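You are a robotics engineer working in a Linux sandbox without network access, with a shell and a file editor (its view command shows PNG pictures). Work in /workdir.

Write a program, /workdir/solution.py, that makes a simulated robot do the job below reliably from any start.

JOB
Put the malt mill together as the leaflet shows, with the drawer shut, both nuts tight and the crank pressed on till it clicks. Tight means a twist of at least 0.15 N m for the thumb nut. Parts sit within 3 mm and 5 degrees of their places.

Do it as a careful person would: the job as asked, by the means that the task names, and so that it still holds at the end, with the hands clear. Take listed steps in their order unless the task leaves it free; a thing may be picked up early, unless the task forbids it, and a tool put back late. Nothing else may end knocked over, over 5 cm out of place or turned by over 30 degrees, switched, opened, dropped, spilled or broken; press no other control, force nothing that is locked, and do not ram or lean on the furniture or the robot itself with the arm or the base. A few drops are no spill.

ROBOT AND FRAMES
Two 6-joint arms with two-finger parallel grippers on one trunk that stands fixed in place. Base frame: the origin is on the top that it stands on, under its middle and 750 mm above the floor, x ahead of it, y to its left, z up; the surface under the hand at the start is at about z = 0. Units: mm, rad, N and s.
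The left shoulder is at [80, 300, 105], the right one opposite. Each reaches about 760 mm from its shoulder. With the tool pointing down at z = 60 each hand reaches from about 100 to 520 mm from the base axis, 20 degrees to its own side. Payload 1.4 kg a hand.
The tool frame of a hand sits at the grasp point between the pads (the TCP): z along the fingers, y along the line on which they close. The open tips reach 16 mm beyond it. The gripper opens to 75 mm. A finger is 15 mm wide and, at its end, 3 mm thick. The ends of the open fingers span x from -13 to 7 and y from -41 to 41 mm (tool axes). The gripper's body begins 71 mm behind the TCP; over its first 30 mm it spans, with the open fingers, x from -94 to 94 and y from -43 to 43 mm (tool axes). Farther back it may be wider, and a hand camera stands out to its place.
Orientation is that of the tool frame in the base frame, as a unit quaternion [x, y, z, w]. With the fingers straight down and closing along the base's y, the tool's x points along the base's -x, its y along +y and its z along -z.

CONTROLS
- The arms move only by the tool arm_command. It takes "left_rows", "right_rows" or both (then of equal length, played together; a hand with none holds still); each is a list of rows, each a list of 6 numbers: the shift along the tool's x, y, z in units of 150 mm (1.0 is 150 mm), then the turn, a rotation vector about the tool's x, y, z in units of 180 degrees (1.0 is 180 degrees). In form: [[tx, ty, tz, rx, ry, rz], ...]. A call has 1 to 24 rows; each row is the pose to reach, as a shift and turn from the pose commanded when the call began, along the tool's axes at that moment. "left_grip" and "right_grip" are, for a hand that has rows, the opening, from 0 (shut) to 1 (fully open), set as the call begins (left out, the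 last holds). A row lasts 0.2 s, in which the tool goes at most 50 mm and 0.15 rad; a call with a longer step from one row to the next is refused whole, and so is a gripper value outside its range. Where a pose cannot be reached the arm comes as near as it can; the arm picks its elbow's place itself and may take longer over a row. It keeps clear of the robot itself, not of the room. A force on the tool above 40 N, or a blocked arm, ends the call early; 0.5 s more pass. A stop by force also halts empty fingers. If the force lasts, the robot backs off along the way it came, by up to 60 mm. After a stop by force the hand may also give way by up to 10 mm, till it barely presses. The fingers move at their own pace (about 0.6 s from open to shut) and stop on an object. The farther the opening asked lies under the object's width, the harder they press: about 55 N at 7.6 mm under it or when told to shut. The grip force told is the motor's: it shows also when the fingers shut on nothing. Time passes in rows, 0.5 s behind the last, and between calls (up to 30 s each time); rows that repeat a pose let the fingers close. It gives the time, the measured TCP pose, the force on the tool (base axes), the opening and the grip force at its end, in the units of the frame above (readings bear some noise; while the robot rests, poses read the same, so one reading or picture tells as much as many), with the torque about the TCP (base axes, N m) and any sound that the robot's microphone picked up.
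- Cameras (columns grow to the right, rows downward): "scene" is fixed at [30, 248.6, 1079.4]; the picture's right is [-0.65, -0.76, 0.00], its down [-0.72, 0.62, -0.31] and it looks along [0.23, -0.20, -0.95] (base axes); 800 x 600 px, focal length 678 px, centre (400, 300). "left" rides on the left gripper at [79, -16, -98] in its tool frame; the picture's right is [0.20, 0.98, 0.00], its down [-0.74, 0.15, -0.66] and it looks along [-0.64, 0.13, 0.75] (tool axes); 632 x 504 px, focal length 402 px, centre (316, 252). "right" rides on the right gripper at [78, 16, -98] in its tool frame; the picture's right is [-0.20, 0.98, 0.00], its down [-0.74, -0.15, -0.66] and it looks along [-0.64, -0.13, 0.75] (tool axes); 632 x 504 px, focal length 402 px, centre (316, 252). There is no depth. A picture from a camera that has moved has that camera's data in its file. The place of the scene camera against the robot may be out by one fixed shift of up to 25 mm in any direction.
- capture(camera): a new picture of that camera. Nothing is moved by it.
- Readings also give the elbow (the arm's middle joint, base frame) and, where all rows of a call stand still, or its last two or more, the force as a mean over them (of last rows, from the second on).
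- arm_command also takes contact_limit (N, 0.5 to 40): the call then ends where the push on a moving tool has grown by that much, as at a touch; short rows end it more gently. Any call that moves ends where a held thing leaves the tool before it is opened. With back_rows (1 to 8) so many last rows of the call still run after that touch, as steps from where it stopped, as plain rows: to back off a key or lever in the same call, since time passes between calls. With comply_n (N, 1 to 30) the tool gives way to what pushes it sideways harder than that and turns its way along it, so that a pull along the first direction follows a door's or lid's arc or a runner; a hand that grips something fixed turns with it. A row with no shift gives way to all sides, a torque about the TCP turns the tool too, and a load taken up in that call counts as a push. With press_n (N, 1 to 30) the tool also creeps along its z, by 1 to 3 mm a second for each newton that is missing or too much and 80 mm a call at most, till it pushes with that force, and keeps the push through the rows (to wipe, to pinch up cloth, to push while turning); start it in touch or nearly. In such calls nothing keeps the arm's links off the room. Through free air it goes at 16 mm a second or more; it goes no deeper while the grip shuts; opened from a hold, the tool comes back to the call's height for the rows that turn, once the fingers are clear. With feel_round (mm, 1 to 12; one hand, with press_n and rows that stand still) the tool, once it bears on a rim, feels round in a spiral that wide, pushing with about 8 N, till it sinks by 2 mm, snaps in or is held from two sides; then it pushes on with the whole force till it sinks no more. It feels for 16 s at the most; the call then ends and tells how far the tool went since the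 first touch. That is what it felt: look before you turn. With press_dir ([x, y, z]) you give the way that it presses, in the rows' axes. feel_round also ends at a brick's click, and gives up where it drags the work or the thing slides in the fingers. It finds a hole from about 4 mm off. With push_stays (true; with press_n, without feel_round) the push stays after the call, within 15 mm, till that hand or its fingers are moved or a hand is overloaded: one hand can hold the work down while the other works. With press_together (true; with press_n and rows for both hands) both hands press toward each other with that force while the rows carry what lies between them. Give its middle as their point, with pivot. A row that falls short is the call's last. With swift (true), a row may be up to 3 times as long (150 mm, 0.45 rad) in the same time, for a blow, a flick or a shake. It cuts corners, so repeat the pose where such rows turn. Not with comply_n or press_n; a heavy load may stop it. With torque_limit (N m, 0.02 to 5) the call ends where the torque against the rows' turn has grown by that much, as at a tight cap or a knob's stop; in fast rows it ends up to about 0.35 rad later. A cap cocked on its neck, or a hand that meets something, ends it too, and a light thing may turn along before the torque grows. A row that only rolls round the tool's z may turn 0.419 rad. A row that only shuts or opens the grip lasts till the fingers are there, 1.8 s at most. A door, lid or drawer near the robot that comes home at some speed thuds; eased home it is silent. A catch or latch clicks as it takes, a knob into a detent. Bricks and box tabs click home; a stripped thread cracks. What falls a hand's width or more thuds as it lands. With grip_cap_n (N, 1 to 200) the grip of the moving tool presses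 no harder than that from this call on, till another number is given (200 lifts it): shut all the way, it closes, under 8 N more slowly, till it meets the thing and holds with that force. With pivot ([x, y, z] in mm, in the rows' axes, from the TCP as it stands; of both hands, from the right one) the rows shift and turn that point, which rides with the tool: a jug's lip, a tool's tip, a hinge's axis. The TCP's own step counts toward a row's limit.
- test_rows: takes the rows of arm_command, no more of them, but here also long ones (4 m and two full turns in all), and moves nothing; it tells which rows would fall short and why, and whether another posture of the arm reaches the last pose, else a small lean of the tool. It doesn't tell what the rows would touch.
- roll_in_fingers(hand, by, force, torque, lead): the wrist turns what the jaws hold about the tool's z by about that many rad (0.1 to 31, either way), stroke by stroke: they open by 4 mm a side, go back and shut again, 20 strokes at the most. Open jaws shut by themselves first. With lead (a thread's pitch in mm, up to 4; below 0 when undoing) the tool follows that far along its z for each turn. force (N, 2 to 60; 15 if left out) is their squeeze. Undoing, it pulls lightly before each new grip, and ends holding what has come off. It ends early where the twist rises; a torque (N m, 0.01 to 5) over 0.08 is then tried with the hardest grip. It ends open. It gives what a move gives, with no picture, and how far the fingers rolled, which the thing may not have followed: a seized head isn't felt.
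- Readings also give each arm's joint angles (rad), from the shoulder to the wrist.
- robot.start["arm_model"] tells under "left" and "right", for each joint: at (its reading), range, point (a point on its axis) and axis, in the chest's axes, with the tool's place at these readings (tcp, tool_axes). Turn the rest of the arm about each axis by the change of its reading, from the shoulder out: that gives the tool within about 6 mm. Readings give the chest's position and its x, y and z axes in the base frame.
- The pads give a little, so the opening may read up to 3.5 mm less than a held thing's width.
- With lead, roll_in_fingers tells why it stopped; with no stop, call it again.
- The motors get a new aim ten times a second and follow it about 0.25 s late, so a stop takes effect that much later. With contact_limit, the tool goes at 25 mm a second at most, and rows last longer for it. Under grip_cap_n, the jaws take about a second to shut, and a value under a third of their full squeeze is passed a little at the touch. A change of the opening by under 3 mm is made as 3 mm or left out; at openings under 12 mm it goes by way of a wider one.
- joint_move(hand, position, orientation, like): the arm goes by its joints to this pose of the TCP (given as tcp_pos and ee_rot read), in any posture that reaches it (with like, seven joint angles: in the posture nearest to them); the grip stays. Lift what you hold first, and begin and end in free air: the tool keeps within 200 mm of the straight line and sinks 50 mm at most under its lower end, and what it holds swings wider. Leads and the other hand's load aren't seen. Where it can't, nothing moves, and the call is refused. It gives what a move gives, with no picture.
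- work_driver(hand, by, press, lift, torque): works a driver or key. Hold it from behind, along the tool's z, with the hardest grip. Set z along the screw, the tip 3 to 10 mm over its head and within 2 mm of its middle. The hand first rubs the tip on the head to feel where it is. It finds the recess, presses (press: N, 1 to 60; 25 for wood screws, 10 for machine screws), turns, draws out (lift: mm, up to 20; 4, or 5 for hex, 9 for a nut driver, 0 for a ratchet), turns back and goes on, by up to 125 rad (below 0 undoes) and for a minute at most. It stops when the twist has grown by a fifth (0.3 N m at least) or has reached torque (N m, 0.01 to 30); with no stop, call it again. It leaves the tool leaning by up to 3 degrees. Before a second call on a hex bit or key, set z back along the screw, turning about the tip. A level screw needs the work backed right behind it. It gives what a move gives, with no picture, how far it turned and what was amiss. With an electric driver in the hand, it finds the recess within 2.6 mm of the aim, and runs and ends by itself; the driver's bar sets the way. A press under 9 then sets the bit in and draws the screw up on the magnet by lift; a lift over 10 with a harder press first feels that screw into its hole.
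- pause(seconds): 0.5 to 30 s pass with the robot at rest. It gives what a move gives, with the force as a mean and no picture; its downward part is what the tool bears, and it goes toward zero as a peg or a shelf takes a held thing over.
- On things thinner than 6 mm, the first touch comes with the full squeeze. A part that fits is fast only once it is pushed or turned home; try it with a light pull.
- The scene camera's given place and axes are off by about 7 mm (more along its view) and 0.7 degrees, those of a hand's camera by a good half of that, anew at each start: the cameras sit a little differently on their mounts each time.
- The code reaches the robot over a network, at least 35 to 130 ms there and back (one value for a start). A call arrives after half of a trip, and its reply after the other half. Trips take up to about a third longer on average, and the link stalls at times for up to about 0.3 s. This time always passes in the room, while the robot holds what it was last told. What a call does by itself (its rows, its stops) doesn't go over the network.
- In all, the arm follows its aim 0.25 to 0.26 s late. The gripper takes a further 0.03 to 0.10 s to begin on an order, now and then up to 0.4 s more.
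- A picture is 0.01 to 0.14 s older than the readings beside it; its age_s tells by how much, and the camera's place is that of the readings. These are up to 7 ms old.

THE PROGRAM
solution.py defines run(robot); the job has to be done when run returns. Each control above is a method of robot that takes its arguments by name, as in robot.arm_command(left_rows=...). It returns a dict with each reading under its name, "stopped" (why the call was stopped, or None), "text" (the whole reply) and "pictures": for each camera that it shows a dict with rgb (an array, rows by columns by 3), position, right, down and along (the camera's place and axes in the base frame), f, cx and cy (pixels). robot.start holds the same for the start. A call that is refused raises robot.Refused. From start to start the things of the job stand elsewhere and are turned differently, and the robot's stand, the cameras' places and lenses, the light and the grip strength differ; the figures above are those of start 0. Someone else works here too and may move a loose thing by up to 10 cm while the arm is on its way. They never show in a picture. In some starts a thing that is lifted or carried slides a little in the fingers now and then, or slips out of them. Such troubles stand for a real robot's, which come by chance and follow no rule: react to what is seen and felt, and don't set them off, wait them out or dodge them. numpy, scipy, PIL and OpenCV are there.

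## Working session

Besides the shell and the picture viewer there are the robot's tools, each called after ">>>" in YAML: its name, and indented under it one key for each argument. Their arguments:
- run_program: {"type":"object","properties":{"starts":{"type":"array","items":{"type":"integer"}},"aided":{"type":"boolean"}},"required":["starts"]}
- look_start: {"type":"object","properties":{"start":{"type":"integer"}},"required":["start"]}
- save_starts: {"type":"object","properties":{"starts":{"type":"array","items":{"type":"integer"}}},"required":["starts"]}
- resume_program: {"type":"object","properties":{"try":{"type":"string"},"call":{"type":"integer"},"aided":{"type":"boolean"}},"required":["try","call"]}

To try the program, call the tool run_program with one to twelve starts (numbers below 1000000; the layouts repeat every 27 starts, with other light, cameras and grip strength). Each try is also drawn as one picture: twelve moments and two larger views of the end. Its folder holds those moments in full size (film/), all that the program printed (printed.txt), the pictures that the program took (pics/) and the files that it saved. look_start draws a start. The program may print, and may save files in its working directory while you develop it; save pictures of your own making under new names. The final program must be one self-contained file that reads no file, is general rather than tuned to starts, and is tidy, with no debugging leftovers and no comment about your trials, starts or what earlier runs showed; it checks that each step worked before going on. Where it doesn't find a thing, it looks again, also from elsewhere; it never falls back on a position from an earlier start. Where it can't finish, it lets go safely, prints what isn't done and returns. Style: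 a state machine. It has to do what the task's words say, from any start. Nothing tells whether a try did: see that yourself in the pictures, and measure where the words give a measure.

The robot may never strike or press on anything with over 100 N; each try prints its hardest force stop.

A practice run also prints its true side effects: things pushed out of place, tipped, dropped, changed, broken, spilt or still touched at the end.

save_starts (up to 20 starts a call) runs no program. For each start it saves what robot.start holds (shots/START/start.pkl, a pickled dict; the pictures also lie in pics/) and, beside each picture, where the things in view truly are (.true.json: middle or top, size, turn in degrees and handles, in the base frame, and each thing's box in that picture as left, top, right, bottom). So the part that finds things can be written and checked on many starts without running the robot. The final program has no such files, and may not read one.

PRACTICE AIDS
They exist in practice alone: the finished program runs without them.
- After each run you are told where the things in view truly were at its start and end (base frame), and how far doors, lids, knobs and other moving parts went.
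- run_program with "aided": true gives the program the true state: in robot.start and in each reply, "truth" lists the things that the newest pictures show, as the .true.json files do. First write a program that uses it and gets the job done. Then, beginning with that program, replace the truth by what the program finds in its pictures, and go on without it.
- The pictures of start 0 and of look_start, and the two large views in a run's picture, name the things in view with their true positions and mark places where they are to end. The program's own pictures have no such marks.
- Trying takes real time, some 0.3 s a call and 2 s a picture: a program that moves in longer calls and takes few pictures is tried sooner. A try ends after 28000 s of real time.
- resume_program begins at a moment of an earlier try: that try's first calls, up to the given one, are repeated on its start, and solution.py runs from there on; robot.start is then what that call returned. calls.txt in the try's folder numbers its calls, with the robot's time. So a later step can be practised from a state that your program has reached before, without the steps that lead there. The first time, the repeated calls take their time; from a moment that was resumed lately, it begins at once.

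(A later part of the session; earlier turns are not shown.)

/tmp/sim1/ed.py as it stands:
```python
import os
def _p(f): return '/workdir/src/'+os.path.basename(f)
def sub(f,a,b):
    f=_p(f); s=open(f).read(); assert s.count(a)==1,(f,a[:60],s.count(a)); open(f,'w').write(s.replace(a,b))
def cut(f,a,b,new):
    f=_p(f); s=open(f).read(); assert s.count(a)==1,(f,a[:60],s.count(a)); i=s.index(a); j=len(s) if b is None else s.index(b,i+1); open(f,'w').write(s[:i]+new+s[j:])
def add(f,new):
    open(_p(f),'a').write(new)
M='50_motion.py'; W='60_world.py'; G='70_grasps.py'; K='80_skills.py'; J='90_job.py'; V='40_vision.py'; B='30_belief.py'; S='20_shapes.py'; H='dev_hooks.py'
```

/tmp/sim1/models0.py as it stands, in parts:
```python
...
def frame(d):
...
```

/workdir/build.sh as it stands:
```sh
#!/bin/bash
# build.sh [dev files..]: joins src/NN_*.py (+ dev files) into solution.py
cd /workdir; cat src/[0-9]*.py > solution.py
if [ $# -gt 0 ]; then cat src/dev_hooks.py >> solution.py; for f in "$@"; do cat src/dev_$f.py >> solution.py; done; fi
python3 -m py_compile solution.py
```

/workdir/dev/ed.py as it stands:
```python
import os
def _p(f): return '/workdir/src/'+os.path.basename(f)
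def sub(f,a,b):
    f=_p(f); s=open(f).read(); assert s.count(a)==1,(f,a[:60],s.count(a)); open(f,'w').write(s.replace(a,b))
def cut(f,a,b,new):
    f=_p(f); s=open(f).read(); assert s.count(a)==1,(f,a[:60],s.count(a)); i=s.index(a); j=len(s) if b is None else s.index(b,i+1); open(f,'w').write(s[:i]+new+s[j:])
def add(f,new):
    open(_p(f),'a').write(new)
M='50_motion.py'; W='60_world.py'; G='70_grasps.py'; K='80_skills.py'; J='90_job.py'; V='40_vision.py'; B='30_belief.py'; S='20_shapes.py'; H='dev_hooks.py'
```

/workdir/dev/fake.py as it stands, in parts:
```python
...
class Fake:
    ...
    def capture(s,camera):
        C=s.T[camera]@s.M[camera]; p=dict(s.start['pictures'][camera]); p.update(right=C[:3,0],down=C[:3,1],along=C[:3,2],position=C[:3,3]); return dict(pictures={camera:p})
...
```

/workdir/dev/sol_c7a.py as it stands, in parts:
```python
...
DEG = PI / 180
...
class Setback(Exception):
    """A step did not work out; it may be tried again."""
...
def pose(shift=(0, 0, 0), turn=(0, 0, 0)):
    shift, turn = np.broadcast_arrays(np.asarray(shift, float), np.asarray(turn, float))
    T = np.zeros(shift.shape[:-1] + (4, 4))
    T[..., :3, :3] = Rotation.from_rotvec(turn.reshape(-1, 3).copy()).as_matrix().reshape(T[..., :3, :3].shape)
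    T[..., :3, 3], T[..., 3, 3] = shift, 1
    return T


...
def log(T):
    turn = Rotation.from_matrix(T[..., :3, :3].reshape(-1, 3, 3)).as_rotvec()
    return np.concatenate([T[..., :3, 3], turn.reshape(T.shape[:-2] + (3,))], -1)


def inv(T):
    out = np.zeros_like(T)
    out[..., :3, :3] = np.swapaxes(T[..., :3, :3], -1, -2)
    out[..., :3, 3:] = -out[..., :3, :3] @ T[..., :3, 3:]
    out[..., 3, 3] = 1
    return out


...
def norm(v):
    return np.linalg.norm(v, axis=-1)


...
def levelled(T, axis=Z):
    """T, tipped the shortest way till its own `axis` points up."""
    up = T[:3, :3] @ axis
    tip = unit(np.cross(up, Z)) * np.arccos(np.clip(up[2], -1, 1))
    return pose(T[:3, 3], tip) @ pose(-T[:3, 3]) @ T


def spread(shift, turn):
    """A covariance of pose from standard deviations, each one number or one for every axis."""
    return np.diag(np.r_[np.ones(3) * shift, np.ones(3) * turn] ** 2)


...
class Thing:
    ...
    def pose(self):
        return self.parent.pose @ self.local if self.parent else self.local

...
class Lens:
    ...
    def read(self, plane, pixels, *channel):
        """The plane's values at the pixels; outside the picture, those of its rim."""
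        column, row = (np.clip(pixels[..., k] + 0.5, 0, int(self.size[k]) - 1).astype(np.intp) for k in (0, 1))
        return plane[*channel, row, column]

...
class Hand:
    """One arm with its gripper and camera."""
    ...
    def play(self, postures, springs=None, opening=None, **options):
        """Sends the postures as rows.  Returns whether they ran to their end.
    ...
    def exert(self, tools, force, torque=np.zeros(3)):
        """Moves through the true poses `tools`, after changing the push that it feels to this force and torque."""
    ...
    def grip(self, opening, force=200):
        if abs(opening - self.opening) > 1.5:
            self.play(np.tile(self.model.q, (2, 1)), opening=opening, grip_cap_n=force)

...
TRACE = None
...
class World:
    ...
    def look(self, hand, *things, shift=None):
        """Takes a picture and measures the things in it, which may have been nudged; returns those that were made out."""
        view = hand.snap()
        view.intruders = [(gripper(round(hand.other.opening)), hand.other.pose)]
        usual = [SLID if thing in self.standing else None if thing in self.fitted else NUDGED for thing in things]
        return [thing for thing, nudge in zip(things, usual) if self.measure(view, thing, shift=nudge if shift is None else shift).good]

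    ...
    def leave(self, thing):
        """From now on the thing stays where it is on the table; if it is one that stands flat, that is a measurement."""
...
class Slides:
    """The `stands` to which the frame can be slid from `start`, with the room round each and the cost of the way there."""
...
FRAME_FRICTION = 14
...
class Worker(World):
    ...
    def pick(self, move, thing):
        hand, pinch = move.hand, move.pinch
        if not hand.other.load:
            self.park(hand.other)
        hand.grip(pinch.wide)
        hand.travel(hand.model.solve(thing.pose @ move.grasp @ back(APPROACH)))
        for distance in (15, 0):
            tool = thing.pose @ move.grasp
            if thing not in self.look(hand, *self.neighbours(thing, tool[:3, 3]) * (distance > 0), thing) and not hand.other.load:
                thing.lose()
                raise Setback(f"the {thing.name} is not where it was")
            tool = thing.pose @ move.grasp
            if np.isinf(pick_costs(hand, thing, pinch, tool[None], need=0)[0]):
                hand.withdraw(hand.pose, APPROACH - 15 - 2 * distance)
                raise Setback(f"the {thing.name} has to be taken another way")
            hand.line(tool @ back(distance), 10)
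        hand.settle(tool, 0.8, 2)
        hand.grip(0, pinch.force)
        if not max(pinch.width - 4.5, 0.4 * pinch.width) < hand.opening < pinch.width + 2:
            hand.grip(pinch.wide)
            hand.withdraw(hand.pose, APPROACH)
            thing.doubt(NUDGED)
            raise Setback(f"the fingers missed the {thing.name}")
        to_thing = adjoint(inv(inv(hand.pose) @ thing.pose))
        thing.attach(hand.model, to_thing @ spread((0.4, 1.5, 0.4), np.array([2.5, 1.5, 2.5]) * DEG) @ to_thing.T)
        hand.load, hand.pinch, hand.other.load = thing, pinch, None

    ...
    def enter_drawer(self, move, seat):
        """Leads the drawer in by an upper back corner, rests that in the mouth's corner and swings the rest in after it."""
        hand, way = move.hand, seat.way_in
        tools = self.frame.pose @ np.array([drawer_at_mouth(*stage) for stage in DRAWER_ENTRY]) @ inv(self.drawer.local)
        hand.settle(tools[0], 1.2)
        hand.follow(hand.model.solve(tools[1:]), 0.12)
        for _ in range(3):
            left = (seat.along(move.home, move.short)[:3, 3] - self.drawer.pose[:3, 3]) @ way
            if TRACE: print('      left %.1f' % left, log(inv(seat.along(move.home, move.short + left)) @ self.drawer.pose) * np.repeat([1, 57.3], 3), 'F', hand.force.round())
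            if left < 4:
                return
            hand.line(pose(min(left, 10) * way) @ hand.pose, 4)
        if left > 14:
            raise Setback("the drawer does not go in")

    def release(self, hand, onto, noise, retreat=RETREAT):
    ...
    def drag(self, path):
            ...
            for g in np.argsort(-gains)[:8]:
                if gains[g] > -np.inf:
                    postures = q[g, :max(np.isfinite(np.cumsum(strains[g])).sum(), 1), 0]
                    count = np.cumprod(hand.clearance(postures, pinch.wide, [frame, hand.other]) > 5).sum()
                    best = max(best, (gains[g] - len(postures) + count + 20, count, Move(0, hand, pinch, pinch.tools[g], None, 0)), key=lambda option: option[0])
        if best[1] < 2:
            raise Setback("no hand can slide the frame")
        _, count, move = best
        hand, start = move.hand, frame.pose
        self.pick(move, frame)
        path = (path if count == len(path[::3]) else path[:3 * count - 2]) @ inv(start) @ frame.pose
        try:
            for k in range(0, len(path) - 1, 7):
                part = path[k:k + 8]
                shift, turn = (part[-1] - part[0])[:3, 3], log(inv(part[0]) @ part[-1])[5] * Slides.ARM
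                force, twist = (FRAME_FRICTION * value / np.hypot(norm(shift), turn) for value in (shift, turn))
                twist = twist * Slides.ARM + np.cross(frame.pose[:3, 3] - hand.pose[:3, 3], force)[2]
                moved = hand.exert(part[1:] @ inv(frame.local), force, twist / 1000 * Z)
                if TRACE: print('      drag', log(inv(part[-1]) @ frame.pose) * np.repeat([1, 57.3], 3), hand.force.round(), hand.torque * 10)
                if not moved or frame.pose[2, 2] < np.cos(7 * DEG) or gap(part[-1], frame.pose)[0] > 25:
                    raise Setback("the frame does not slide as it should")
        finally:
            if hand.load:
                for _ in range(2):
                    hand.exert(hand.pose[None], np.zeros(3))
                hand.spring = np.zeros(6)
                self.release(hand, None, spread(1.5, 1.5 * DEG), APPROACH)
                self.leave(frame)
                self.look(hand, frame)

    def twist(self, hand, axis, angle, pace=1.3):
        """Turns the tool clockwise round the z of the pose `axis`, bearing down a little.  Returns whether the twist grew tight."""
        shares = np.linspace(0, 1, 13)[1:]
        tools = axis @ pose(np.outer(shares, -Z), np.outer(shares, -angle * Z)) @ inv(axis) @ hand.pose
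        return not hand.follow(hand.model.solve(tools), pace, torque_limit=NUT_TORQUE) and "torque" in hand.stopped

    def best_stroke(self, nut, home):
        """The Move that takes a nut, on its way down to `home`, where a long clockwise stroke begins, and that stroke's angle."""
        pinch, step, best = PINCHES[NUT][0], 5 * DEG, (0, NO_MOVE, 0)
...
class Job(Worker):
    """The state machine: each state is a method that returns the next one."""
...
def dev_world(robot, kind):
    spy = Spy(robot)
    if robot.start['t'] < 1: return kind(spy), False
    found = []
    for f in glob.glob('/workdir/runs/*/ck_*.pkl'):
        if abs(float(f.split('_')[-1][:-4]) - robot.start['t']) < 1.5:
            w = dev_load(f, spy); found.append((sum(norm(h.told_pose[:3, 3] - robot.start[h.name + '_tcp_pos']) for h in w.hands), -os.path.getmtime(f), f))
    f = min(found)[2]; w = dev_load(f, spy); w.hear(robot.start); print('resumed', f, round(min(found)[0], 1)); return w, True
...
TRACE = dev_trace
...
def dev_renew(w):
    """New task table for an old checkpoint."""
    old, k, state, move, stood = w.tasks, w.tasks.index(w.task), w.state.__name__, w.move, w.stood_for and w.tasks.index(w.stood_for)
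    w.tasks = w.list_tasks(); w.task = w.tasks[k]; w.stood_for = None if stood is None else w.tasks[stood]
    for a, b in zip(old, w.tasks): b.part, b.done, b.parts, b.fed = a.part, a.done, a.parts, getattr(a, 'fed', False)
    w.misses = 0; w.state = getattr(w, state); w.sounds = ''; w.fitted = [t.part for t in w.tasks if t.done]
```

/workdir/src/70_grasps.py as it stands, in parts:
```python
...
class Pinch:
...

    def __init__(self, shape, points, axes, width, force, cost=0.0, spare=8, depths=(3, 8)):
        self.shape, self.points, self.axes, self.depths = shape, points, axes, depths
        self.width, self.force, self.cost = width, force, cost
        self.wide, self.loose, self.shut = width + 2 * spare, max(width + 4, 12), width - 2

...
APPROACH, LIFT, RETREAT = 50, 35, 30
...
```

View /workdir/runs/044_start2/film.png

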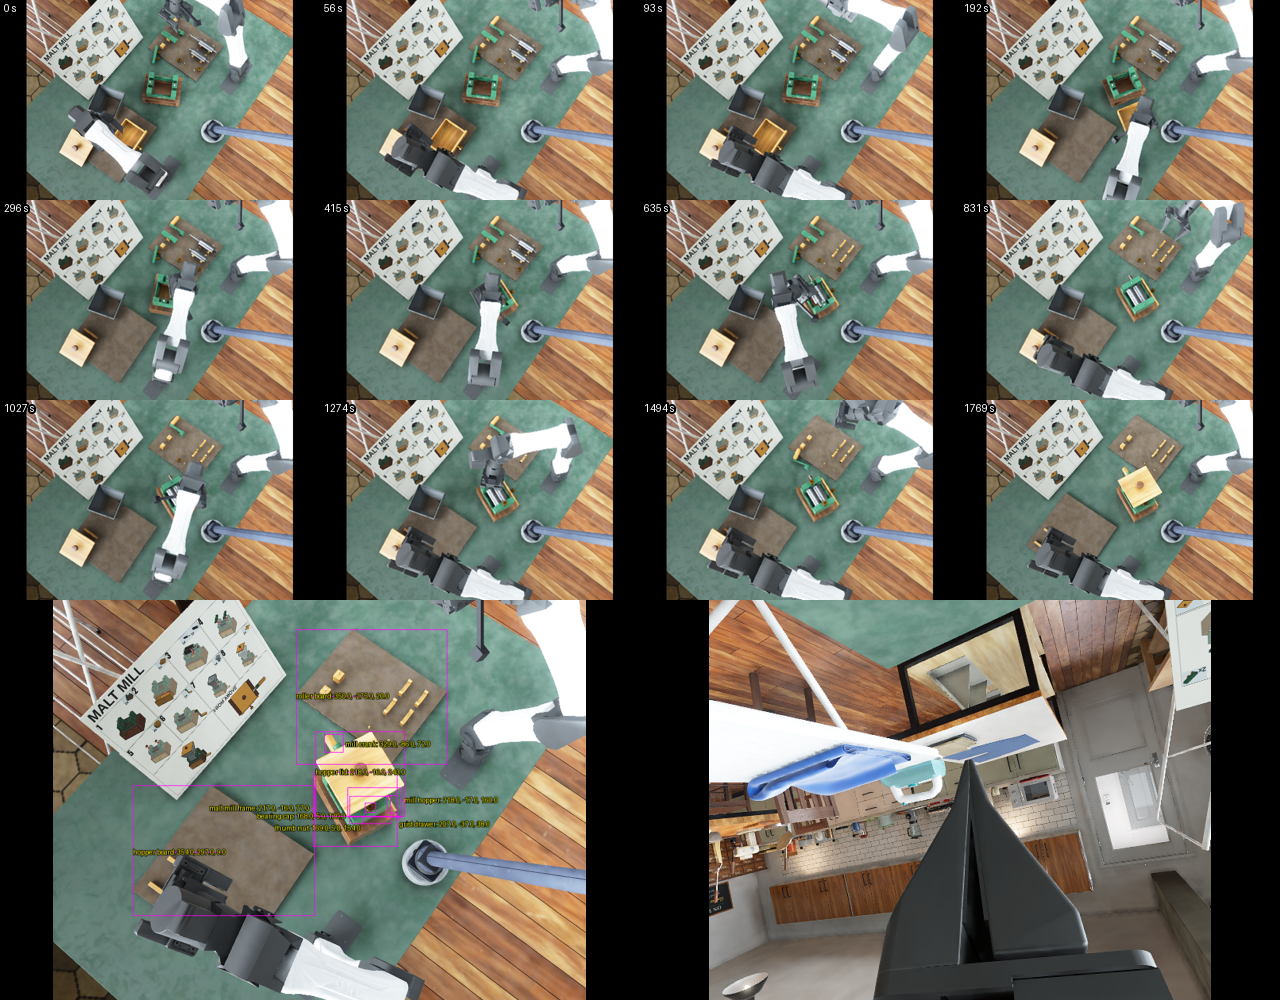

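```bash
cd /workdir; grep -vE "^    see |== CK|no grasp|  nut [0-9]" runs/044_start13/printed.txt | sed 's/the commanded pose is now.*//; s/(1 is at the shoulder)//; s/hand out of reach, approached as far as the arm can/OOR/' | cut -c1-190 | head -90
```

```text
  ! 57 None {'left OOR': 'row 2 (row 2: joint 6 at its end ; short by 6.0 mm and 0.052 rad)'}
   stand [345.8  57.5] -74.73325287114397 from [295.8  57.5] -54.73325330925822
      drag [-7.9  2.2  0.8  0.9  1.6 -2.7] [-9.  9.  3.] [-13.5  -3.1   6.7]
      drag [-17.4 -11.    3.8  -1.5   3.3  -3.9] [-23.  11.  16.] [-16.1 -16.1   0.6]
  ! 87 stopped in row 1 (left hand): the force on the tool passed its limit at 40 N (the readings are from after the stop); 
      drag [-12.9 -10.3   6.1  -1.7   1.8  -0.7] [-17.  10.  10.] [-12.  -11.3   3. ]
  ! 92 None {'left OOR': "row 1 (row 1: the arm can't take that pose from this posture; short by 0.0 mm and 0.052 rad)"}
      drag [-17.2 -18.3   5.2  -3.3   2.8  -1. ] [-24.  12.  22.] [-14.1 -21.    3.4]
the drawer: the frame does not slide as it should
      drag [-13.7 -13.1   0.7  -2.3   2.2  -0.8] [-21.   8.   8.] [-10.3 -13.    3. ]
      drag [ -9.5 -11.9   0.4  -2.1   1.6   0.6] [-21.   4.   5.] [-0.2 -6.4  3.4]
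      drag [-15.7 -12.8   1.9  -2.    2.4  -0.6] [-20.  11.   9.] [-10.2 -15.5   4.4]
      drag [-9.2 -0.5  1.1  0.5  1.7 -3.6] [-13.  13.   2.] [-11.   -8.    5.4]
      drag [ 0.5 -8.   1.5 -1.3 -0.5  1.6] [-6.  6.  0.] [ -3.  -10.4  -1.6]
   fetch drawer 1.6 left [-16.8 -54.2  46.4] lean 38 55.0
  ! 199 stopped in row 15 (left hand): the held thing left the tool; 
the drawer: the drawer slipped out of the fingers
   fetch drawer 5.7 left [-67.7 -18.2  43.4] lean 38 0.0
the drawer: the drawer is not where it was
   fetch drawer 5.7 left [-67.7 -18.2  43.4] lean 37 0.0
   regrasp inf stopover 4.8 passing inf [149.   98.3   0. ] [0. 0. 1.]
      left 3.2 off [-0.1 -1.   0. ] 0.3 lag [ 0.2  2.8 -2.9] F [ 2.  2. 11.]
   fetch drawer 1.2 left [-15.4 -54.2  47. ] lean 8 55.0
      left 21.9 [-0.1  0.   0.7 -0.7 -0.2  0.4] F [ 0. -2. -1.]
      left 12.3 [ 0.2  0.   0.6 -0.6 -0.4  0.4] F [-2.  1. -2.]
      left 2.6 [-0.2 -0.   1.7 -0.4 -0.5  0.5] F [-2.  2. -2.]
   check 2 2 [-0.8 -0.9  1.1 -0.   0.1  0.2]
   stand [185.8  14.3] -10.970361859378423 from [335.8  54.3] -70.97036158398097
      drag [ 7.3 20.2  8.7  4.2 -1.2 -0.3] [19. -5.  9.] [-1.3  0.7 -1.5]
      drag [ 6.8 28.2 10.1  5.9 -1.6 -0.2] [18. -1. 10.] [-2.7 -1.2 -1.7]
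the drive roller: the frame does not slide as it should
      drag [ 2.3 11.8 -0.1  2.1 -0.5  1.3] [18.  4.  4.] [-0.7  7.3  1. ]
      drag [-8.   6.8 -0.3  0.7  2.4  4.9] [16.  3.  3.] [-2.6  6.5  0.1]
      drag [-9.5  5.8  0.3  0.3  2.3  4.3] [11.  7.  3.] [-5.   6.8 -4. ]
      drag [-13.7   6.2  -0.7   0.6   2.5   4.3] [-3. 16. 10.] [-14.8  -9.6  -2.6]
      drag [-14.2  13.7  -0.4   1.4   2.8   4.3] [ 0. 18.  7.] [-12.7  -8.5   1.3]
      drag [-4.  20.9 -0.6  3.2  0.8  1.5] [11. 20. 12.] [-11.8   2.3   3.8]
      drag [-2.1 11.3  1.8  1.4  0.5  2.4] [ 8. 19.  7.] [-7.9  2.4  3.3]
      drag [-8.4 11.4  2.6  1.5  1.5  2. ] [-9. 21. 14.] [-16.2 -18.2   1.1]
      drag [-6.2  0.8  5.9 -0.3  1.1  1.5] [-11.  18.  11.] [-14.8 -16.3   0. ]
      drag [ 4.2  1.7 -0.1  0.8 -0.8 -1.3] [ 4.  8. -4.] [-4.   2.5  5.8]
   fetch drive roller 1.0 right [-1.4  0.  10.9] lean 7 0.0
      left 0.2 off [ 0.  -0.1 -0. ] 0.1 lag [ 1.7 -2.5 -3. ] F [ 1. -0.  4.]
   check 1 2 [-0.   0.6  0.5  0.   0.3 -0. ]
   fetch short roller 2.5 left [-0.   5.5  9.5] lean 30 0.0
      left -0.3 off [-0.6  0.1  0. ] 0.2 lag [ 2.7  2.1 -1.5] F [ 1. -0. -3.]
   check 1 1 [ 0.4 -0.1  0.4 -0.   1.3 -0.6]
   fetch cap 2 2.2 right [ 0.  33.4 18.6] lean 15 3.0
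      left 14.4 off [-0.6 -0.4  0. ] 0.7 lag [ 0.4  0.5 -3.5] F [ 0. -1.  8.]
    caught [0.2 3.  2.6 0.1 0.  0.1]
      left -0.3 off [ 0.2  0.8 -0. ] 0.1 lag [-0.2 -3.6  0.1] F [ 1.  2. -1.]
   check 1 2 [-0.2 -0.1  0.4 -0.1  0.9 -0.2]
   fetch cap 1 2.6 left [ 0. 17. 18.] lean 23 3.0
      left 0.2 off [ 0.1 -0.4 -0. ] 0.3 lag [ 1.   3.4 -0.2] F [ 1. -2.  4.]
   check 1 2 [-0.   0.5 -0.  -0.   0.3 -0.2]
a thumb nut: the nut 2 is not found
  ! 658 None {'left OOR': 'row 10 (row 10: joint 4 at its end ; short by 11.0 mm and 0.105 rad)'}
  ! 659 None {'left OOR': 'row 1 (row 1: joint 4 at its end ; short by 5.0 mm and 0.052 rad)'}
a thumb nut: the left arm was held up on its way
a thumb nut: the nut 2 is not found
  ! 716 None {'left OOR': 'row 18 (row 18: joint 6 at its end ; short by 6.0 mm and 0.052 rad)'}
  ! 717 None {'left OOR': 'row 1 (row 1: joint 6 at its end ; short by 10.0 mm and 0.087 rad)'}
  ! 718 None {'left OOR': "row 18 (row 18: the arm would meet the robot's body; short by 13.0 mm and 0.07 rad)"}
  ! 719 None {'left OOR': "row 1 (row 1: the arm would meet the robot's body; short by 9.0 mm and 0.052 rad)"}
a thumb nut: the left arm was held up on its way
a thumb nut: the nut 2 is not found
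  ! 776 None {'left OOR': 'row 8 (row 8: joint 4 at its end ; short by 7.0 mm and 0.052 rad)'}
a thumb nut: the left arm was held up on its way
   fetch nut 1 7.3 right [ 0.  -0.  13.4] lean 2 stopover
  ! 797 stopped in row 6 (right hand): the held thing left the tool; 
a thumb nut: the nut 1 slipped out of the fingers
   fetch nut 1 2.9 left [-1.1  4.1 12.6] lean 25 8.0
a thumb nut: the nut 1 has to be taken another way
   fetch nut 1 3.1 left [-1.4  5.3 11.9] lean 28 8.0
      left -0.4 off [ 1.3  0.3 -0. ] 0.3 lag [-1.9  0.2 -0. ] F [-1. -3.  1.]
   stroke left 105.0 23
  ! 942 stopped in row 15 (left hand): the torque grew by the amount asked; 
  ! 947 stopped in row 3 (left hand): the torque grew by the amount asked; 
   check 1 1 [-0.1 -0.   0.  -0.2 -1.5 -3.9]
Not done: a thumb nut, the crank, the hopper, the lid.
```

```bash
cd /workdir; grep -vE "^    see |== CK|no grasp|  nut [0-9]" runs/044_start7/printed.txt | sed 's/the commanded pose is now.*//; s/(1 is at the shoulder)//; s/hand out of reach, approached as far as the arm can/OOR/' | cut -c1-190 | head -90
```

```text
  ! 56 None {'left OOR': 'row 5 (row 5: joint 4 at its end ; short by 19.0 mm and 0.017 rad)'}
  ! 113 None {'left OOR': 'row 7 (row 7: joint 4 at its end ; short by 14.0 mm and 0.087 rad)'}
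   stand [336.3 -60.4] -83.15638715164913 from [296.3 -40.4] -153.15638017224921
      drag [ 9.6  0.  -1.9  0.3 -1.1  1.7] [-5.  5.  2.] [ -0.9  -0.9 -10.2]
      drag [19.5 -6.2 -2.3 -0.7 -3.4  1.7] [-6. -2.  1.] [-0.7 -1.8 -8.2]
      drag [20.2 -2.2 -3.5  0.4 -3.   3.6] [-9. -9. -0.] [ 5.1 -2.2 -3.7]
      drag [20.2  0.1 -3.6  0.6 -3.1  4.4] [-7. -7. -1.] [ 6.4 -0.8 -2.8]
      drag [ 3.2 -9.6  2.1 -1.6 -0.2 -0.8] [ -1. -18.   8.] [ 11.2 -11.  -11.9]
   fetch drawer 1.4 left [-15.8 -54.2  46.9] lean 10 55.0
      left 20.2 [-1.5  0.   0.7  0.3  0.2  0.5] F [-1. -3.  2.]
      left 8.9 [-1.5 -0.   1.2  0.4 -0.   0.4] F [-1. -1.  1.]
      left 1.6 [-1.7 -0.   1.5  0.   0.   0.7] F [-2.  2.  1.]
   check 1 1 [-0.2 -0.   0.9  0.5  0.2  0.2]
   stand [270.4 -54. ] -32.11413601890382 from [330.4 -64. ] -82.11413289170899
      drag [-9.4 11.9  6.2  2.6  2.   0.6] [5. 0. 8.] [  0.4   0.2 -11.3]
      drag [-11.3  18.5   7.6   4.    2.    2.6] [9. 2. 9.] [  0.9  -0.4 -11.1]
      drag [-9.1 20.4  8.5  4.6  1.5  2.8] [7. 0. 5.] [  2.2  -1.  -12.6]
      drag [-10.2   6.1   4.6   0.5   1.3   2. ] [ 8. 14.  7.] [-1.7  3.6 -3.8]
   fetch drive roller 1.0 right [-1.4  0.  10.9] lean 7 0.0
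      left 0.5 off [0.2 0.2 0. ] 0.1 lag [-0.5 -2.7 -3.4] F [ 0. -1.  4.]
   check 1 2 [-1.1  0.6  0.3 -0.   0.1 -0.1]
the short roller: the short roller is not found
  ! 368 None {'left OOR': 'row 16 (row 16: joint 6 at its end ; short by 6.0 mm and 0.087 rad)'}
  ! 369 None {'left OOR': 'row 1 (row 1: joint 6 at its end ; short by 6.0 mm and 0.087 rad)'}
  ! 370 None {'left OOR': 'row 11 (row 11: joint 4 at its end ; short by 8.0 mm and 0.052 rad)'}
  ! 371 None {'left OOR': 'row 1 (row 1: joint 4 at its end ; short by 6.0 mm and 0.052 rad)'}
the short roller: the left arm was held up on its way
   fetch short roller 3.3 right [-0.   2.8 10.6] lean 15 21.0
  ! 388 None {'right OOR': "row 3 (row 3: the arm would meet the robot's body; short by 3.0 mm and 0.0 rad)"}
  ! 389 None {'right OOR': "row 1 (row 1: the arm would meet the robot's body; short by 4.0 mm and 0.0 rad)"}
  ! 390 None {'right OOR': "row 1 (row 1: the arm would meet the robot's body; short by 4.0 mm and 0.0 rad)"}
      left -1.9 off [-0.4  0.1 -0. ] 0.1 lag [-0.2  0.  -0.5] F [ 1.  2. -4.]
   check 2 3 [ 1.6 -0.2  0.9  0.  -1.2  0.3]
   fetch cap 2 1.9 right [ 0.   8.6 18.6] lean 15 3.0
      left -0.2 off [-0.7 -0.5 -0. ] 0.2 lag [1.6 3.1 0.3] F [ 2.  2. -1.]
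   check 1 2 [ 0.   0.1 -0.3  0.2  0.6  0.3]
   fetch cap 1 1.9 right [ 0.  7. 18.] lean 21 3.0
      left 0.1 off [-0.   0.3  0. ] 0.2 lag [ 0.2  0.3 -0.7] F [ 2.  0. -1.]
   check 1 2 [ 0.8 -0.  -0.6  0.   0.7 -0. ]
a thumb nut: the nut 2 is not found
  ! 549 None {'left OOR': 'row 12 (row 12: joint 6 at its end ; short by 7.0 mm and 0.035 rad)'}
  ! 550 None {'left OOR': 'row 1 (row 1: joint 6 at its end ; short by 11.0 mm and 0.087 rad)'}
  ! 551 None {'left OOR': 'row 3 (row 3: joint 4, 6 at its end ; short by 9.0 mm and 0.035 rad)'}
a thumb nut: the left arm was held up on its way
   fetch nut 1 1.6 right [-2.1  3.6 12.6] lean 21 8.0
      left 0.3 off [-0.   0.1  0. ] 0.2 lag [ 0.8 -1.1 -0.3] F [-1. -1. -1.]
   stroke left 135.0 30
  ! 664 stopped in row 14 (left hand): the torque grew by the amount asked; 
  ! 669 stopped in row 3 (left hand): the torque grew by the amount asked; 
   check 1 1 [-0.2  0.1  0.   0.9  0.9 -4.9]
Not done: a thumb nut, the crank, the hopper, the lid.
```

```bash
cd /workdir; sed -n '160,173p;232,240p' runs/044_start2/calls.txt | cut -c1-200; awk '/does not slide/{n++} n==1' runs/044_start2/printed.txt | head -24 | cut -c1-200;  sed -n '84,88p' runs/044_start13/calls.txt | cut -c1-200; ls runs/044_start2 | grep ck_ | sort -t_ -k2 -n | head -14 | tr '\n' ' '
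```

```text
160 278.1 s arm_command
161 278.2 s capture
162 279.4 s pause
163 281.3 s arm_command
164 282.7 s arm_command
165 282.7 s capture
166 284.4 s arm_command
167 284.4 s capture
168 285.9 s arm_command
169 286.9 s arm_command
170 287.8 s arm_command
171 288.6 s arm_command
172 291.4 s arm_command
173 293.6 s arm_command
232 396.6 s arm_command
233 397.5 s arm_command
234 398.7 s arm_command
235 400.8 s arm_command
236 402.6 s arm_command
237 403.4 s arm_command
238 404.1 s arm_command
239 404.9 s arm_command
240 405.7 s arm_command
the drive roller: the frame does not slide as it should
== CK stand_frame the drive roller call 162 t 279 real 296
    see 167 l frame q 0.35 a 209 slack 1.7 [ 1.3 -1.8  0.3 -0.1 -0.1 -0.4] 
  ! 171 stopped in row 1 (left hand): the force on the tool passed its limit at 53 N (the readings are from after the stop); the commanded pose is now the mea {}
      drag [-9.1 11.3  6.1  1.8  0.9  3.3] [10. -0. -3.] [-0.4  0.4 -6.4]
      drag [-5.5 22.1  7.3  4.7  0.3  1.5] [10.  6. 10.] [  0.9  -0.5 -10.7]
      drag [ 0.8 26.   9.9  5.5 -0.6  1. ] [8. 7. 8.] [  1.7  -1.3 -11.2]
  ! 178 stopped in row 4 (left hand): the held thing left the tool; the commanded pose is now the measured one {}
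    see 179 l frame q 0.06 a 199 slack 5.9 [ 3.2 -3.6  0.4  0.1  0.1 -4.7] BAD
84 183.9 s arm_command
85 184.9 s arm_command
86 185.7 s arm_command
87 186.4 s arm_command
88 188.6 s arm_command
ck_59_141.30.pkl ck_78_168.60.pkl ck_79_170.30.pkl ck_99_200.80.pkl ck_111_219.70.pkl ck_115_226.70.pkl ck_143_254.10.pkl ck_162_279.40.pkl ck_180_303.00.pkl ck_203_355.20.pkl ck_225_389.30.pkl ck_243_409.10.pkl ck_261_427.70.pkl ck_278_445.50.pkl 
```

```bash
cd /workdir; cat > dev/e6.py <<'E'
from ed import *
cut(K,'''        hand, start = move.hand, frame.pose
''','    def twist(','''        hand, start = move.hand, frame.pose
        self.pick(move, frame)
        path = (path if count == len(path[::3]) else path[:3 * count - 2]) @ inv(start) @ frame.pose
        grasp, more_force, more_twist = inv(frame.local), np.zeros(3), 0
        try:
            for k in range(0, len(path) - 1, 3):
                part = path[k:k + 4]
                shift, turn = (part[-1] - part[0])[:3, 3], log(inv(part[0]) @ part[-1])[5] * Slides.ARM
                force, twist = (FRAME_FRICTION * value / np.hypot(norm(shift), turn) for value in (shift, turn))
                twist = (twist * Slides.ARM + np.cross(frame.pose[:3, 3] - hand.pose[:3, 3], force)[2]) / 1000
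                moved = hand.exert(part[1:] @ grasp, force + more_force, (twist + more_twist) * Z)
                # The frame stays flat, however the tool gives; the lag tells how much more push it takes.
                aim = part[-1] @ grasp
                lag, askew = (aim - hand.pose)[:3, 3], log(aim @ inv(hand.pose))[3:]
                frame.local = inv(hand.pose) @ pose(aim[:3, 3] - lag * (1, 1, 0), -askew * Z) @ pose(-aim[:3, 3]) @ part[-1]
                more_force, more_twist = more_force + 0.25 * lag * (1, 1, 0), more_twist + 3 * askew[2]
                if TRACE: print('      drag lag', lag, askew / DEG, 'F', (force + more_force).round(), '%.1f' % (twist + more_twist), 'read', hand.force.round(), hand.torque, '%.1f' % hand.opening, dev_truth(self, frame))
                if not moved or norm(askew) > 9 * DEG or norm(lag) > 25 or lag[2] < -7 or norm(more_force) > 20:
                    raise Setback("the frame does not slide as it should")
        finally:
            if hand.load:
                for _ in range(2):
                    hand.exert((frame.pose @ grasp)[None], np.zeros(3))
                hand.spring = np.zeros(6)
                frame.local = inv(hand.pose) @ pose(-frame.pose[2, 3] * Z) @ levelled(frame.pose)
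                self.release(hand, None, spread(3, 3 * DEG), APPROACH)
                self.leave(frame)
                self.look(hand, frame)

''')
sub(M,'''        if abs(opening - self.opening) > 1.5:
            self.play(np.tile(self.model.q, (2, 1)), opening=opening, grip_cap_n=force)''',
'''        for _ in range(3):
            if abs(opening - self.opening) < 1.5 or self.play(np.tile(self.model.q, (2, 1)), opening=opening, grip_cap_n=force):
                break''')
sub(K,'''        hand.grip(0, pinch.force)
''','''        if thing is self.frame:      # it does not give way to the first finger, which must come gently
            hand.grip(0, 12)
        hand.grip(0)
''')
import re
s=open('/workdir/src/70_grasps.py').read()
s=re.sub(r', 200(, |\))',r'\1',s).replace('width, force, cost=0.0','width, cost=0.0').replace('self.width, self.force, self.cost = width, force, cost','self.width, self.cost = width, cost')
open('/workdir/src/70_grasps.py','w').write(s)
add(H,'''def dev_truth(w, thing):
    if not DEEP: return ''
    w.robot.capture(camera='scene'); t = [t for t in w.robot.now if 'frame' in t['name']][0]
    return 'true %s %s %s est %s %.1f' % (t['centre'], t['yaw'], t['tilt'], thing.pose[:2, 3], log(thing.pose)[5] / DEG)
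DEEP = False
''')
E
cd dev; python3 e6.py; cd ..; grep -n "Pinch(" src/70_grasps.py | cut -c1-150; cat > src/dev_d.py <<'E'
DEEP = True
def run(robot):
    w, resumed = dev_world(robot, Job); dev_renew(w)
    for t in w.tasks: t.effort = 0
    Job.fetch = lambda s: None
    w.run()
E
./build.sh d
```

```text
54:    FRAME: [Pinch(FRAME, [(x, y, 68) for x in range(-24, 25, 6) for y in (-45.5, 45.5)], [Y], 30, spare=6, depths=[7])],
55:    DRAWER: [Pinch(DRAWER, [(x, -54.2, 44) for x in (-15, 0, 15)], [Y], 7.9, depths=[3]),
56:             Pinch(DRAWER, [(x, y, 41) for x in (-67.7, 67.7) for y in (-35, -20)], [X], 4.8, 0.3, depths=[3])],
57:    **{shape: [Pinch(shape, [(x, 0, 0)], apply(about(X, np.arange(-2, 3) * PI / 12), Y), 31.8, abs(x) / 30, spare=6, depths=(7, 11))
60:    CAP: [Pinch(CAP, [(0, y, 6) for y in (-12, 12)], [X], 22, depths=(8, 11, 13)),
61:          Pinch(CAP, [(0, y, 6) for y in (-30, 30)], [X], 22, 0.5, depths=(8, 11, 13)),
62:          Pinch(CAP, [(0, y, 6) for y in (-34, 34)], [Z], 12.1, 1.0, spare=6, depths=(6, 10)),
63:          Pinch(CAP, [(0, 0, -11)], [Y], 43, 1.0, spare=6, depths=(9, 12))],
64:    NUT: [Pinch(NUT, [(0, 0, 2.4)], apply(about(Z, np.arange(12) * PI / 12), X), 21, depths=(8, 11)),
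65:          Pinch(NUT, [(0, 0, 0)], [Z], 15, 0.5, spare=6, depths=[11])],
66:    CRANK: [Pinch(CRANK, [(16.3, 0, -24)], [X], 6.6, spare=5, depths=(7, 10)),
67:            Pinch(CRANK, [(16.3, 0, -40)], [X], 6.6, 0.5, spare=5, depths=(7, 10)),
68:            Pinch(CRANK, [(42, 0, -73.2)], [Z], 22, 1.5)],
69:    HOPPER: [Pinch(HOPPER, [(x, y, 134) for x in (-58.3, 58.3) for y in (-15, 0, 15)], [X], 3.3, depths=[7]),
70:             Pinch(HOPPER, [(x, y, 134) for x in (-15, 0, 15) for y in (-58.3, 58.3)], [Y], 3.3, depths=[7])],
71:    LID: [Pinch(LID, [(0, 0, 25.3)], apply(about(Z, np.arange(12) * PI / 12), X), 22.8, depths=(5, 9))],
```

>>> resume_program:
  try: "044_start2"
  call: 143
  aided: true

```text
start 2: the program ran to its end; ended at 323 s after 68 calls; force stops 1, the hardest at 40 N; side effects: none; picture: runs/045_start2/film.png
truly, at the start (base frame, mm): malt mill frame middle [298.0, -11.0, 77.0], turned -150.0 degrees; short roller middle [265.0, -267.0, 30.0], turned -90.0 degrees; drive roller middle [288.0, -332.0, 30.0], turned -90.0 degrees; bearing cap middle [432.0, -146.0, 18.0], turned -90.0 degrees; bearing cap middle [440.0, -255.0, 28.0], turned -90.0 degrees; mill hopper middle [435.0, 196.0, 80.0], turned 108.0 degrees; hopper lid middle [440.0, 433.0, 34.0], turned -173.0 degrees; grist drawer middle [273.0, 261.0, 36.0], turned -86.0 degrees; thumb nut middle [223.0, -213.0, 16.0], turned -22.0 degrees; thumb nut middle [329.0, -192.0, 16.0], turned 4.0 degrees; mill crank middle [442.0, -344.0, 19.0], turned 0.0 degrees; hopper board middle [354.0, 297.0, 9.0], turned -86.0 degrees; roller board middle [350.0, -275.0, 20.0], turned -90.0 degrees; malt mill leaflet middle [651.0, 25.0, 133.0], turned -90.0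 degrees
truly, at the end (base frame, mm): malt mill frame middle [240.0, -18.0, 77.0], turned -16.0 degrees; short roller middle [265.0, -267.0, 30.0], turned -90.0 degrees; drive roller middle [288.0, -332.0, 30.0], turned -90.0 degrees; bearing cap middle [432.0, -146.0, 18.0], turned -90.0 degrees; bearing cap middle [440.0, -255.0, 28.0], turned -90.0 degrees; mill hopper middle [435.0, 196.0, 80.0], turned 108.0 degrees; hopper lid middle [440.0, 433.0, 34.0], turned -173.0 degrees; grist drawer middle [233.0, -47.0, 38.0], turned -15.0 degrees; thumb nut middle [223.0, -213.0, 16.0], turned -22.0 degrees; thumb nut middle [329.0, -192.0, 16.0], turned 4.0 degrees; mill crank middle [442.0, -344.0, 19.0], turned 0.0 degrees; hopper board middle [354.0, 297.0, 9.0], turned -86.0 degrees; roller board middle [350.0, -275.0, 20.0], turned -90.0 degrees; malt mill leaflet middle [651.0, 25.0, 133.0], turned -90.0 degrees
] 1.1 read [12.  4. 18.] [-0.   0.6 -1.1] 32.2 true [295.0, -10.0, 77.0] -103.0 0 est [281.   -2.3] -96.1
      drag lag [-6.3 -7.  -6.1] [-1.7  1.4 -2.4] F [-12.  -1.   0.] 1.0 read [12.  5. 18.] [ 0.   0.5 -0.9] 32.2 true [289.0, -4.0, 77.0] -95.0 0 est [274.4   2.6] -88.0
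      drag lag [-2.  -8.4 -6.2] [-1.7  0.7 -1.8] F [-12.  -5.   0.] 0.8 read [12.  9. 16.] [ 0.3  0.  -0.6] 31.5 true [278.0, 2.0, 77.0] -85.0 0 est [263.5   4.7] -81.0
      drag lag [  0.1 -10.6  -6. ] [-1.6  0.5 -1.1] F [-11.  -8.  -0.] 0.8 read [11. 13. 22.] [-0.   0.5 -0.9] 31.1 true [270.0, 5.0, 77.0] -78.0 0 est [255.8   6.9] -73.8
      drag lag [ 3.2 -9.5 -5.9] [-1.7 -0.5 -0.5] F [-10. -11.   0.] 0.8 read [ 7. 18. 18.] [ 0.   0.2 -0.6] 30.8 true [262.0, 5.0, 77.0] -70.0 0 est [247.9   5.5] -66.4
      drag lag [ 5.9 -8.8 -5.8] [-1.4 -1.5 -0.8] F [ -8. -13.   0.] 0.8 read [ 6. 16. 18.] [ 0.2  0.1 -0.7] 31.5 true [254.0, 4.0, 77.0] -62.0 0 est [240.9   5. ] -57.9
      drag lag [ 7.1 -6.3 -6.3] [-0.6 -1.3 -0.5] F [ -6. -15.   0.] 0.8 read [ 4. 18. 19.] [ 0.2  0.1 -0.7] 31.5 true [248.0, 1.0, 77.0] -54.0 0 est [235.7   2. ] -50.1
      drag lag [ 5.4  7.6 -6.8] [ 1.9 -1.3 -1. ] F [ -6. -14.   0.] 0.7 read [ 0. 14.  6.] [ 0.5 -0.2 -0.5] 30.4 true [241.0, -12.0, 77.0] -43.0 0 est [231.7 -12.7] -41.7
      drag lag [ 4.2  7.4 -5.5] [ 2.1 -0.9  1.9] F [ -6. -13.   0.] 0.8 read [ 2. 16.  9.] [ 0.5 -0.4 -0.7] 30.8 true [239.0, -16.0, 77.0] -39.0 0 est [228.5 -16.3] -37.0
      drag lag [ 3.1  7.6 -4.6] [ 1.9 -0.5  1. ] F [ -5. -12.   0.] 0.9 read [ 3. 13.  6.] [ 0.5 -0.2 -0.9] 31.5 true [234.0, -20.0, 77.0] -33.0 0 est [222.4 -18.7] -28.6
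      drag lag [ 1.8  7.3 -3.8] [ 1.6 -0.1  1.7] F [ -5. -11.   0.] 1.0 read [ 3. 10.  4.] [ 0.3 -0.3 -1. ] 31.5 true [230.0, -24.0, 77.0] -27.0 0 est [217.4 -22.1] -22.1
    see 187 l frame q 0.46 a 245 slack 8.0 [-2.1 -8.   1.  -0.1  0.  -0.7] 
== CK stand_frame the drive roller call 188 t 300 real 238
  ! 197 stopped in row 1 (left hand): the force on the tool passed its limit at 40 N (the readings are from after the stop); the commanded pose is now the mea {}
      drag lag [-5.   0.8 -0.2] [ 0.3  1.4 -1.2] F [-1.  7.  0.] 1.0 read [ 0. -9.  3.] [ 0.6 -0.1 -0.6] 30.1 true [236.0, -22.0, 77.0] -21.0 0 est [223.1 -17.1] -20.1
      drag lag [-8.   1.5 -0.5] [ 0.1  1.3 -2.1] F [-3.  8. -0.] 0.9 read [ 2. -8. -0.] [ 0.3 -0.1 -0.7] 30.1 true [240.0, -18.0, 77.0] -16.0 0 est [226.9 -14. ] -15.1
== CK stand_frame the drive roller call 211 t 323 real 262
```

```bash
cd /workdir; head -12 runs/045_start2/printed.txt | cut -c1-200; grep -n "" runs/045_start2/calls.txt | sed -n '186,200p'; ls runs/045_start2 runs/045_start2/pics | tr '\n' ' ' | cut -c1-1200
```

```text
resumed /workdir/runs/044_start2/ck_143_254.10.pkl 0.4
== CK stand_frame the drive roller call 144 t 255 real 181
   stand [217.6 -14.3] -20.379179486020313 from [287.6 -24.3] -120.379179347353
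      drag lag [-5.5 -0.9 -5.7] [ 0.7  0.9 -0.3] F [-5.  6.  0.] 1.3 read [ 6. -0. 14.] [ 0.2  0.7 -1.5] 31.1 true [300.0, -24.0, 77.0] -117.0 0 est [289.7 -17.4] -112.7
      drag lag [-4.5 -3.  -5.9] [-0.3  1.5 -2.2] F [-7.  4. -0.] 1.2 read [10.  1. 15.] [ 0.1  0.6 -1.1] 31.8 true [298.0, -16.0, 77.0] -109.0 0 est [284.7  -8.6] -103.3
      drag lag [-6.5 -5.3 -5.5] [-0.8  1.4 -1.9] F [-9.  2.  0.] 1.1 read [12.  4. 18.] [-0.   0.6 -1.1] 32.2 true [295.0, -10.0, 77.0] -103.0 0 est [281.   -2.3] -96.1
      drag lag [-6.3 -7.  -6.1] [-1.7  1.4 -2.4] F [-12.  -1.   0.] 1.0 read [12.  5. 18.] [ 0.   0.5 -0.9] 32.2 true [289.0, -4.0, 77.0] -95.0 0 est [274.4   2.6] -88.0
      drag lag [-2.  -8.4 -6.2] [-1.7  0.7 -1.8] F [-12.  -5.   0.] 0.8 read [12.  9. 16.] [ 0.3  0.  -0.6] 31.5 true [278.0, 2.0, 77.0] -85.0 0 est [263.5   4.7] -81.0
      drag lag [  0.1 -10.6  -6. ] [-1.6  0.5 -1.1] F [-11.  -8.  -0.] 0.8 read [11. 13. 22.] [-0.   0.5 -0.9] 31.1 true [270.0, 5.0, 77.0] -78.0 0 est [255.8   6.9] -73.8
      drag lag [ 3.2 -9.5 -5.9] [-1.7 -0.5 -0.5] F [-10. -11.   0.] 0.8 read [ 7. 18. 18.] [ 0.   0.2 -0.6] 30.8 true [262.0, 5.0, 77.0] -70.0 0 est [247.9   5.5] -66.4
      drag lag [ 5.9 -8.8 -5.8] [-1.4 -1.5 -0.8] F [ -8. -13.   0.] 0.8 read [ 6. 16. 18.] [ 0.2  0.1 -0.7] 31.5 true [254.0, 4.0, 77.0] -62.0 0 est [240.9   5. ] -57.9
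      drag lag [ 7.1 -6.3 -6.3] [-0.6 -1.3 -0.5] F [ -6. -15.   0.] 0.8 read [ 4. 18. 19.] [ 0.2  0.1 -0.7] 31.5 true [248.0, 1.0, 77.0] -54.0 0 est [235.7   2. ] -50.1
186:186 298.1 s arm_command
187:187 298.2 s capture
188:188 300.3 s pause
189:189 301.9 s arm_command
190:190 303.3 s arm_command
191:191 303.3 s capture
192:192 305.1 s arm_command
193:193 305.2 s capture
194:194 306.4 s arm_command
195:195 307.4 s arm_command
196:196 308.3 s arm_command
197:197 309.3 s arm_command
198:198 311.1 s arm_command
199:199 312.1 s arm_command
200:200 313.7 s arm_command
runs/045_start2: calls.txt ck_144_255.20.pkl ck_188_300.30.pkl ck_211_322.80.pkl film film.png pics printed.txt solution.py v147.jpg v147.pkl v149.jpg v149.pkl v187.jpg v187.pkl v191.jpg v191.pkl v193.jpg v193.pkl v210.jpg v210.pkl  runs/045_start2/pics: 175_left.json 175_left.png 177_left.json 177_left.png 185_scene.json 185_scene.png 187_scene.json 187_scene.png 189_scene.json 189_scene.png 191_scene.json 191_scene.png 193_scene.json 193_scene.png 195_scene.json 195_scene.png 197_scene.json 197_scene.png 199_scene.json 199_scene.png 201_scene.json 201_scene.png 203_scene.json 203_scene.png 205_scene.json 205_scene.png 207_scene.json 207_scene.png 209_scene.json 209_scene.png 216_left.json 216_left.png 220_left.json 220_left.png 222_left.json 222_left.png 231_scene.json 231_scene.png 233_scene.json 233_scene.png 240_left.json 240_left.png 
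```

```bash
cd /workdir; cat > src/dev_d.py <<'E'
def run(robot):
    w, resumed = dev_world(robot, Job); dev_renew(w)
    for t in w.tasks: t.effort = 0
    play = Hand.play
    def spy(h, p, *a, **k):
        r = play(h, p, *a, **k); T = inv(w.F0) @ h.pose
        if T[2, 3] < 100: print('  ', w.robot.calls, len(p), 'in frame', T[:3, 3], 'z', T[:3, 2].round(2) * 10, 'F', h.force.round(), h.torque, '%.1f' % h.opening, 'lag', h.lag)
        if T[2, 3] < 100 and h.load: w.look(h.other) if 0 else w.robot.capture(camera=h.name); w.n += 1
        if w.n == 3: raise SystemError
        return r
    Hand.play = spy; w.F0 = w.frame.pose; w.n = 0
    try: w.run()
    except SystemError: pass
E
./build.sh d
```

```text
(no output)
```

>>> resume_program:
  try: "044_start2"
  call: 143
  aided: true

```text
start 2: the program ran to its end; ended at 286 s after 27 calls; force stops 0; side effects: none; picture: runs/046_start2/film.png
truly, at the start (base frame, mm): malt mill frame middle [298.0, -11.0, 77.0], turned -150.0 degrees; short roller middle [265.0, -267.0, 30.0], turned -90.0 degrees; drive roller middle [288.0, -332.0, 30.0], turned -90.0 degrees; bearing cap middle [432.0, -146.0, 18.0], turned -90.0 degrees; bearing cap middle [440.0, -255.0, 28.0], turned -90.0 degrees; mill hopper middle [435.0, 196.0, 80.0], turned 108.0 degrees; hopper lid middle [440.0, 433.0, 34.0], turned -173.0 degrees; grist drawer middle [273.0, 261.0, 36.0], turned -86.0 degrees; thumb nut middle [223.0, -213.0, 16.0], turned -22.0 degrees; thumb nut middle [329.0, -192.0, 16.0], turned 4.0 degrees; mill crank middle [442.0, -344.0, 19.0], turned 0.0 degrees; hopper board middle [354.0, 297.0, 9.0], turned -86.0 degrees; roller board middle [350.0, -275.0, 20.0], turned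 -90.0 degrees; malt mill leaflet middle [651.0, 25.0, 133.0], turned -90.0 degrees
truly, at the end (base frame, mm): malt mill frame middle [294.0, -11.0, 77.0], turned -102.0 degrees; short roller middle [265.0, -267.0, 30.0], turned -90.0 degrees; drive roller middle [288.0, -332.0, 30.0], turned -90.0 degrees; bearing cap middle [432.0, -146.0, 18.0], turned -90.0 degrees; bearing cap middle [440.0, -255.0, 28.0], turned -90.0 degrees; mill hopper middle [435.0, 196.0, 80.0], turned 108.0 degrees; hopper lid middle [440.0, 433.0, 34.0], turned -173.0 degrees; grist drawer middle [270.0, -6.0, 38.0], turned -102.0 degrees; thumb nut middle [223.0, -213.0, 16.0], turned -22.0 degrees; thumb nut middle [329.0, -192.0, 16.0], turned 4.0 degrees; mill crank middle [442.0, -344.0, 19.0], turned 0.0 degrees; hopper board middle [354.0, 297.0, 9.0], turned -86.0 degrees; roller board middle [350.0, -275.0, 20.0], turned -90.0 degrees; malt mill leaflet middle [651.0, 25.0, 133.0], turned -90.0 degrees
resumed /workdir/runs/045_start2/ck_144_255.20.pkl 0.1
== CK stand_frame the drive roller call 145 t 255 real 1
   stand [217.6 -14.3] -20.379179486020313 from [287.6 -24.3] -120.379179347353
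   146 2 in frame [ -11.1 -115.7   59.6] z [ 2.8  4.4 -8.5] F [ 0. -1. -0.] [ 0. -0. -0.] 42.3 lag [-0.1  1.8 -0.3]
   149 5 in frame [-10.  -46.4  85.7] z [ 3.8 -0.1 -9.3] F [1. 0. 0.] [ 0.  0. -0.] 42.3 lag [ 1.2 -1.7  0.8]
   151 3 in frame [ -6.5 -47.1  79.7] z [ 3.6 -0.  -9.3] F [ 4.  3. 15.] [ 0.3  0.3 -0.1] 42.3 lag [-0.1 -6.5 -4.3]
   152 2 in frame [ -6.3 -48.1  78.3] z [ 3.7  0.  -9.3] F [ 4.  5. 26.] [ 0.4  0.5 -0.1] 42.3 lag [  0.2 -10.9  -8. ]
   153 2 in frame [ -6.1 -47.6  75.1] z [ 3.7 -0.1 -9.3] F [ 2.  7. 26.] [ 0.4  0.5 -0.1] 42.3 lag [  0.3 -15.   -8.3]
   154 2 in frame [ -6.2 -49.   74.8] z [ 3.8 -0.1 -9.3] F [ 3.  7. 27.] [ 0.4  0.5 -0. ] 35.3 lag [  1.5 -15.8  -7.9]
   155 2 in frame [ -5.7 -47.6  74.8] z [ 3.8 -0.1 -9.3] F [ 3.  8. 28.] [ 0.   0.2 -0.2] 29.7 lag [  0.5 -14.6  -8. ]
   156 7 in frame [ -6.9 -49.7  80.4] z [ 3.7  0.7 -9.3] F [ 7. -1. 13.] [ 0.3  0.7 -1.5] 31.1 lag [-19.5  21.3  -9.5]
      drag lag [-6.  -1.3 -5.6] [ 0.5  1.3 -0.1] F [-5.  5.  0.] 1.3 read [ 7. -1. 13.] [ 0.3  0.7 -1.5] 31.1 
   158 4 in frame [ -4.2 -56.4  80.4] z [ 3.5  1.2 -9.3] F [ 9.  2. 17.] [ 0.1  0.6 -1.3] 31.8 lag [-25.1  16.8  -9.8]
      drag lag [-6.2 -2.7 -5.7] [ 0.1  1.8 -1.5] F [-7.  4. -0.] 1.3 read [ 9.  2. 17.] [ 0.1  0.6 -1.3] 31.8 
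   160 3 in frame [ -0.5 -63.7  80.3] z [ 3.1  1.6 -9.4] F [11.  4. 15.] [-0.1  0.5 -1. ] 32.2 lag [-29.6   9.4  -9.1]
   162 5 in frame [ -3.7 -59.4  81.1] z [ 3.3  1.5 -9.3] F [ 0. -0. 14.] [ 0.2 -0.1 -0.6] 31.1 lag [-5.6 -0.7 -6.7]
   164 3 in frame [ -3.  -58.2  81.4] z [ 3.4  1.4 -9.3] F [-2.  5.  8.] [ 0.2 -0.2 -0.5] 30.1 lag [-0.8  1.2 -6.2]
   166 1 in frame [ -3.  -58.2  81.4] z [ 3.4  1.4 -9.3] F [-3.  5.  8.] [ 0.2 -0.2 -0.5] 30.1 lag [0. 0. 0.]
   168 2 in frame [ -0.7 -57.5  81.2] z [ 3.5  1.4 -9.3] F [-1.  3.  8.] [ 0.1  0.2 -0.1] 34.3 lag [0.5 2.4 0.2]
   169 2 in frame [ -0.5 -57.9  81.2] z [ 3.5  1.4 -9.2] F [-2.  4.  6.] [ 0.1  0.2 -0. ] 34.3 lag [1.4 4.9 0.3]
    see 171 l frame q 0.56 a 208 slack 8.0 [ 2.9 -1.5  1.3  0.  -0.1 -1.9]
```

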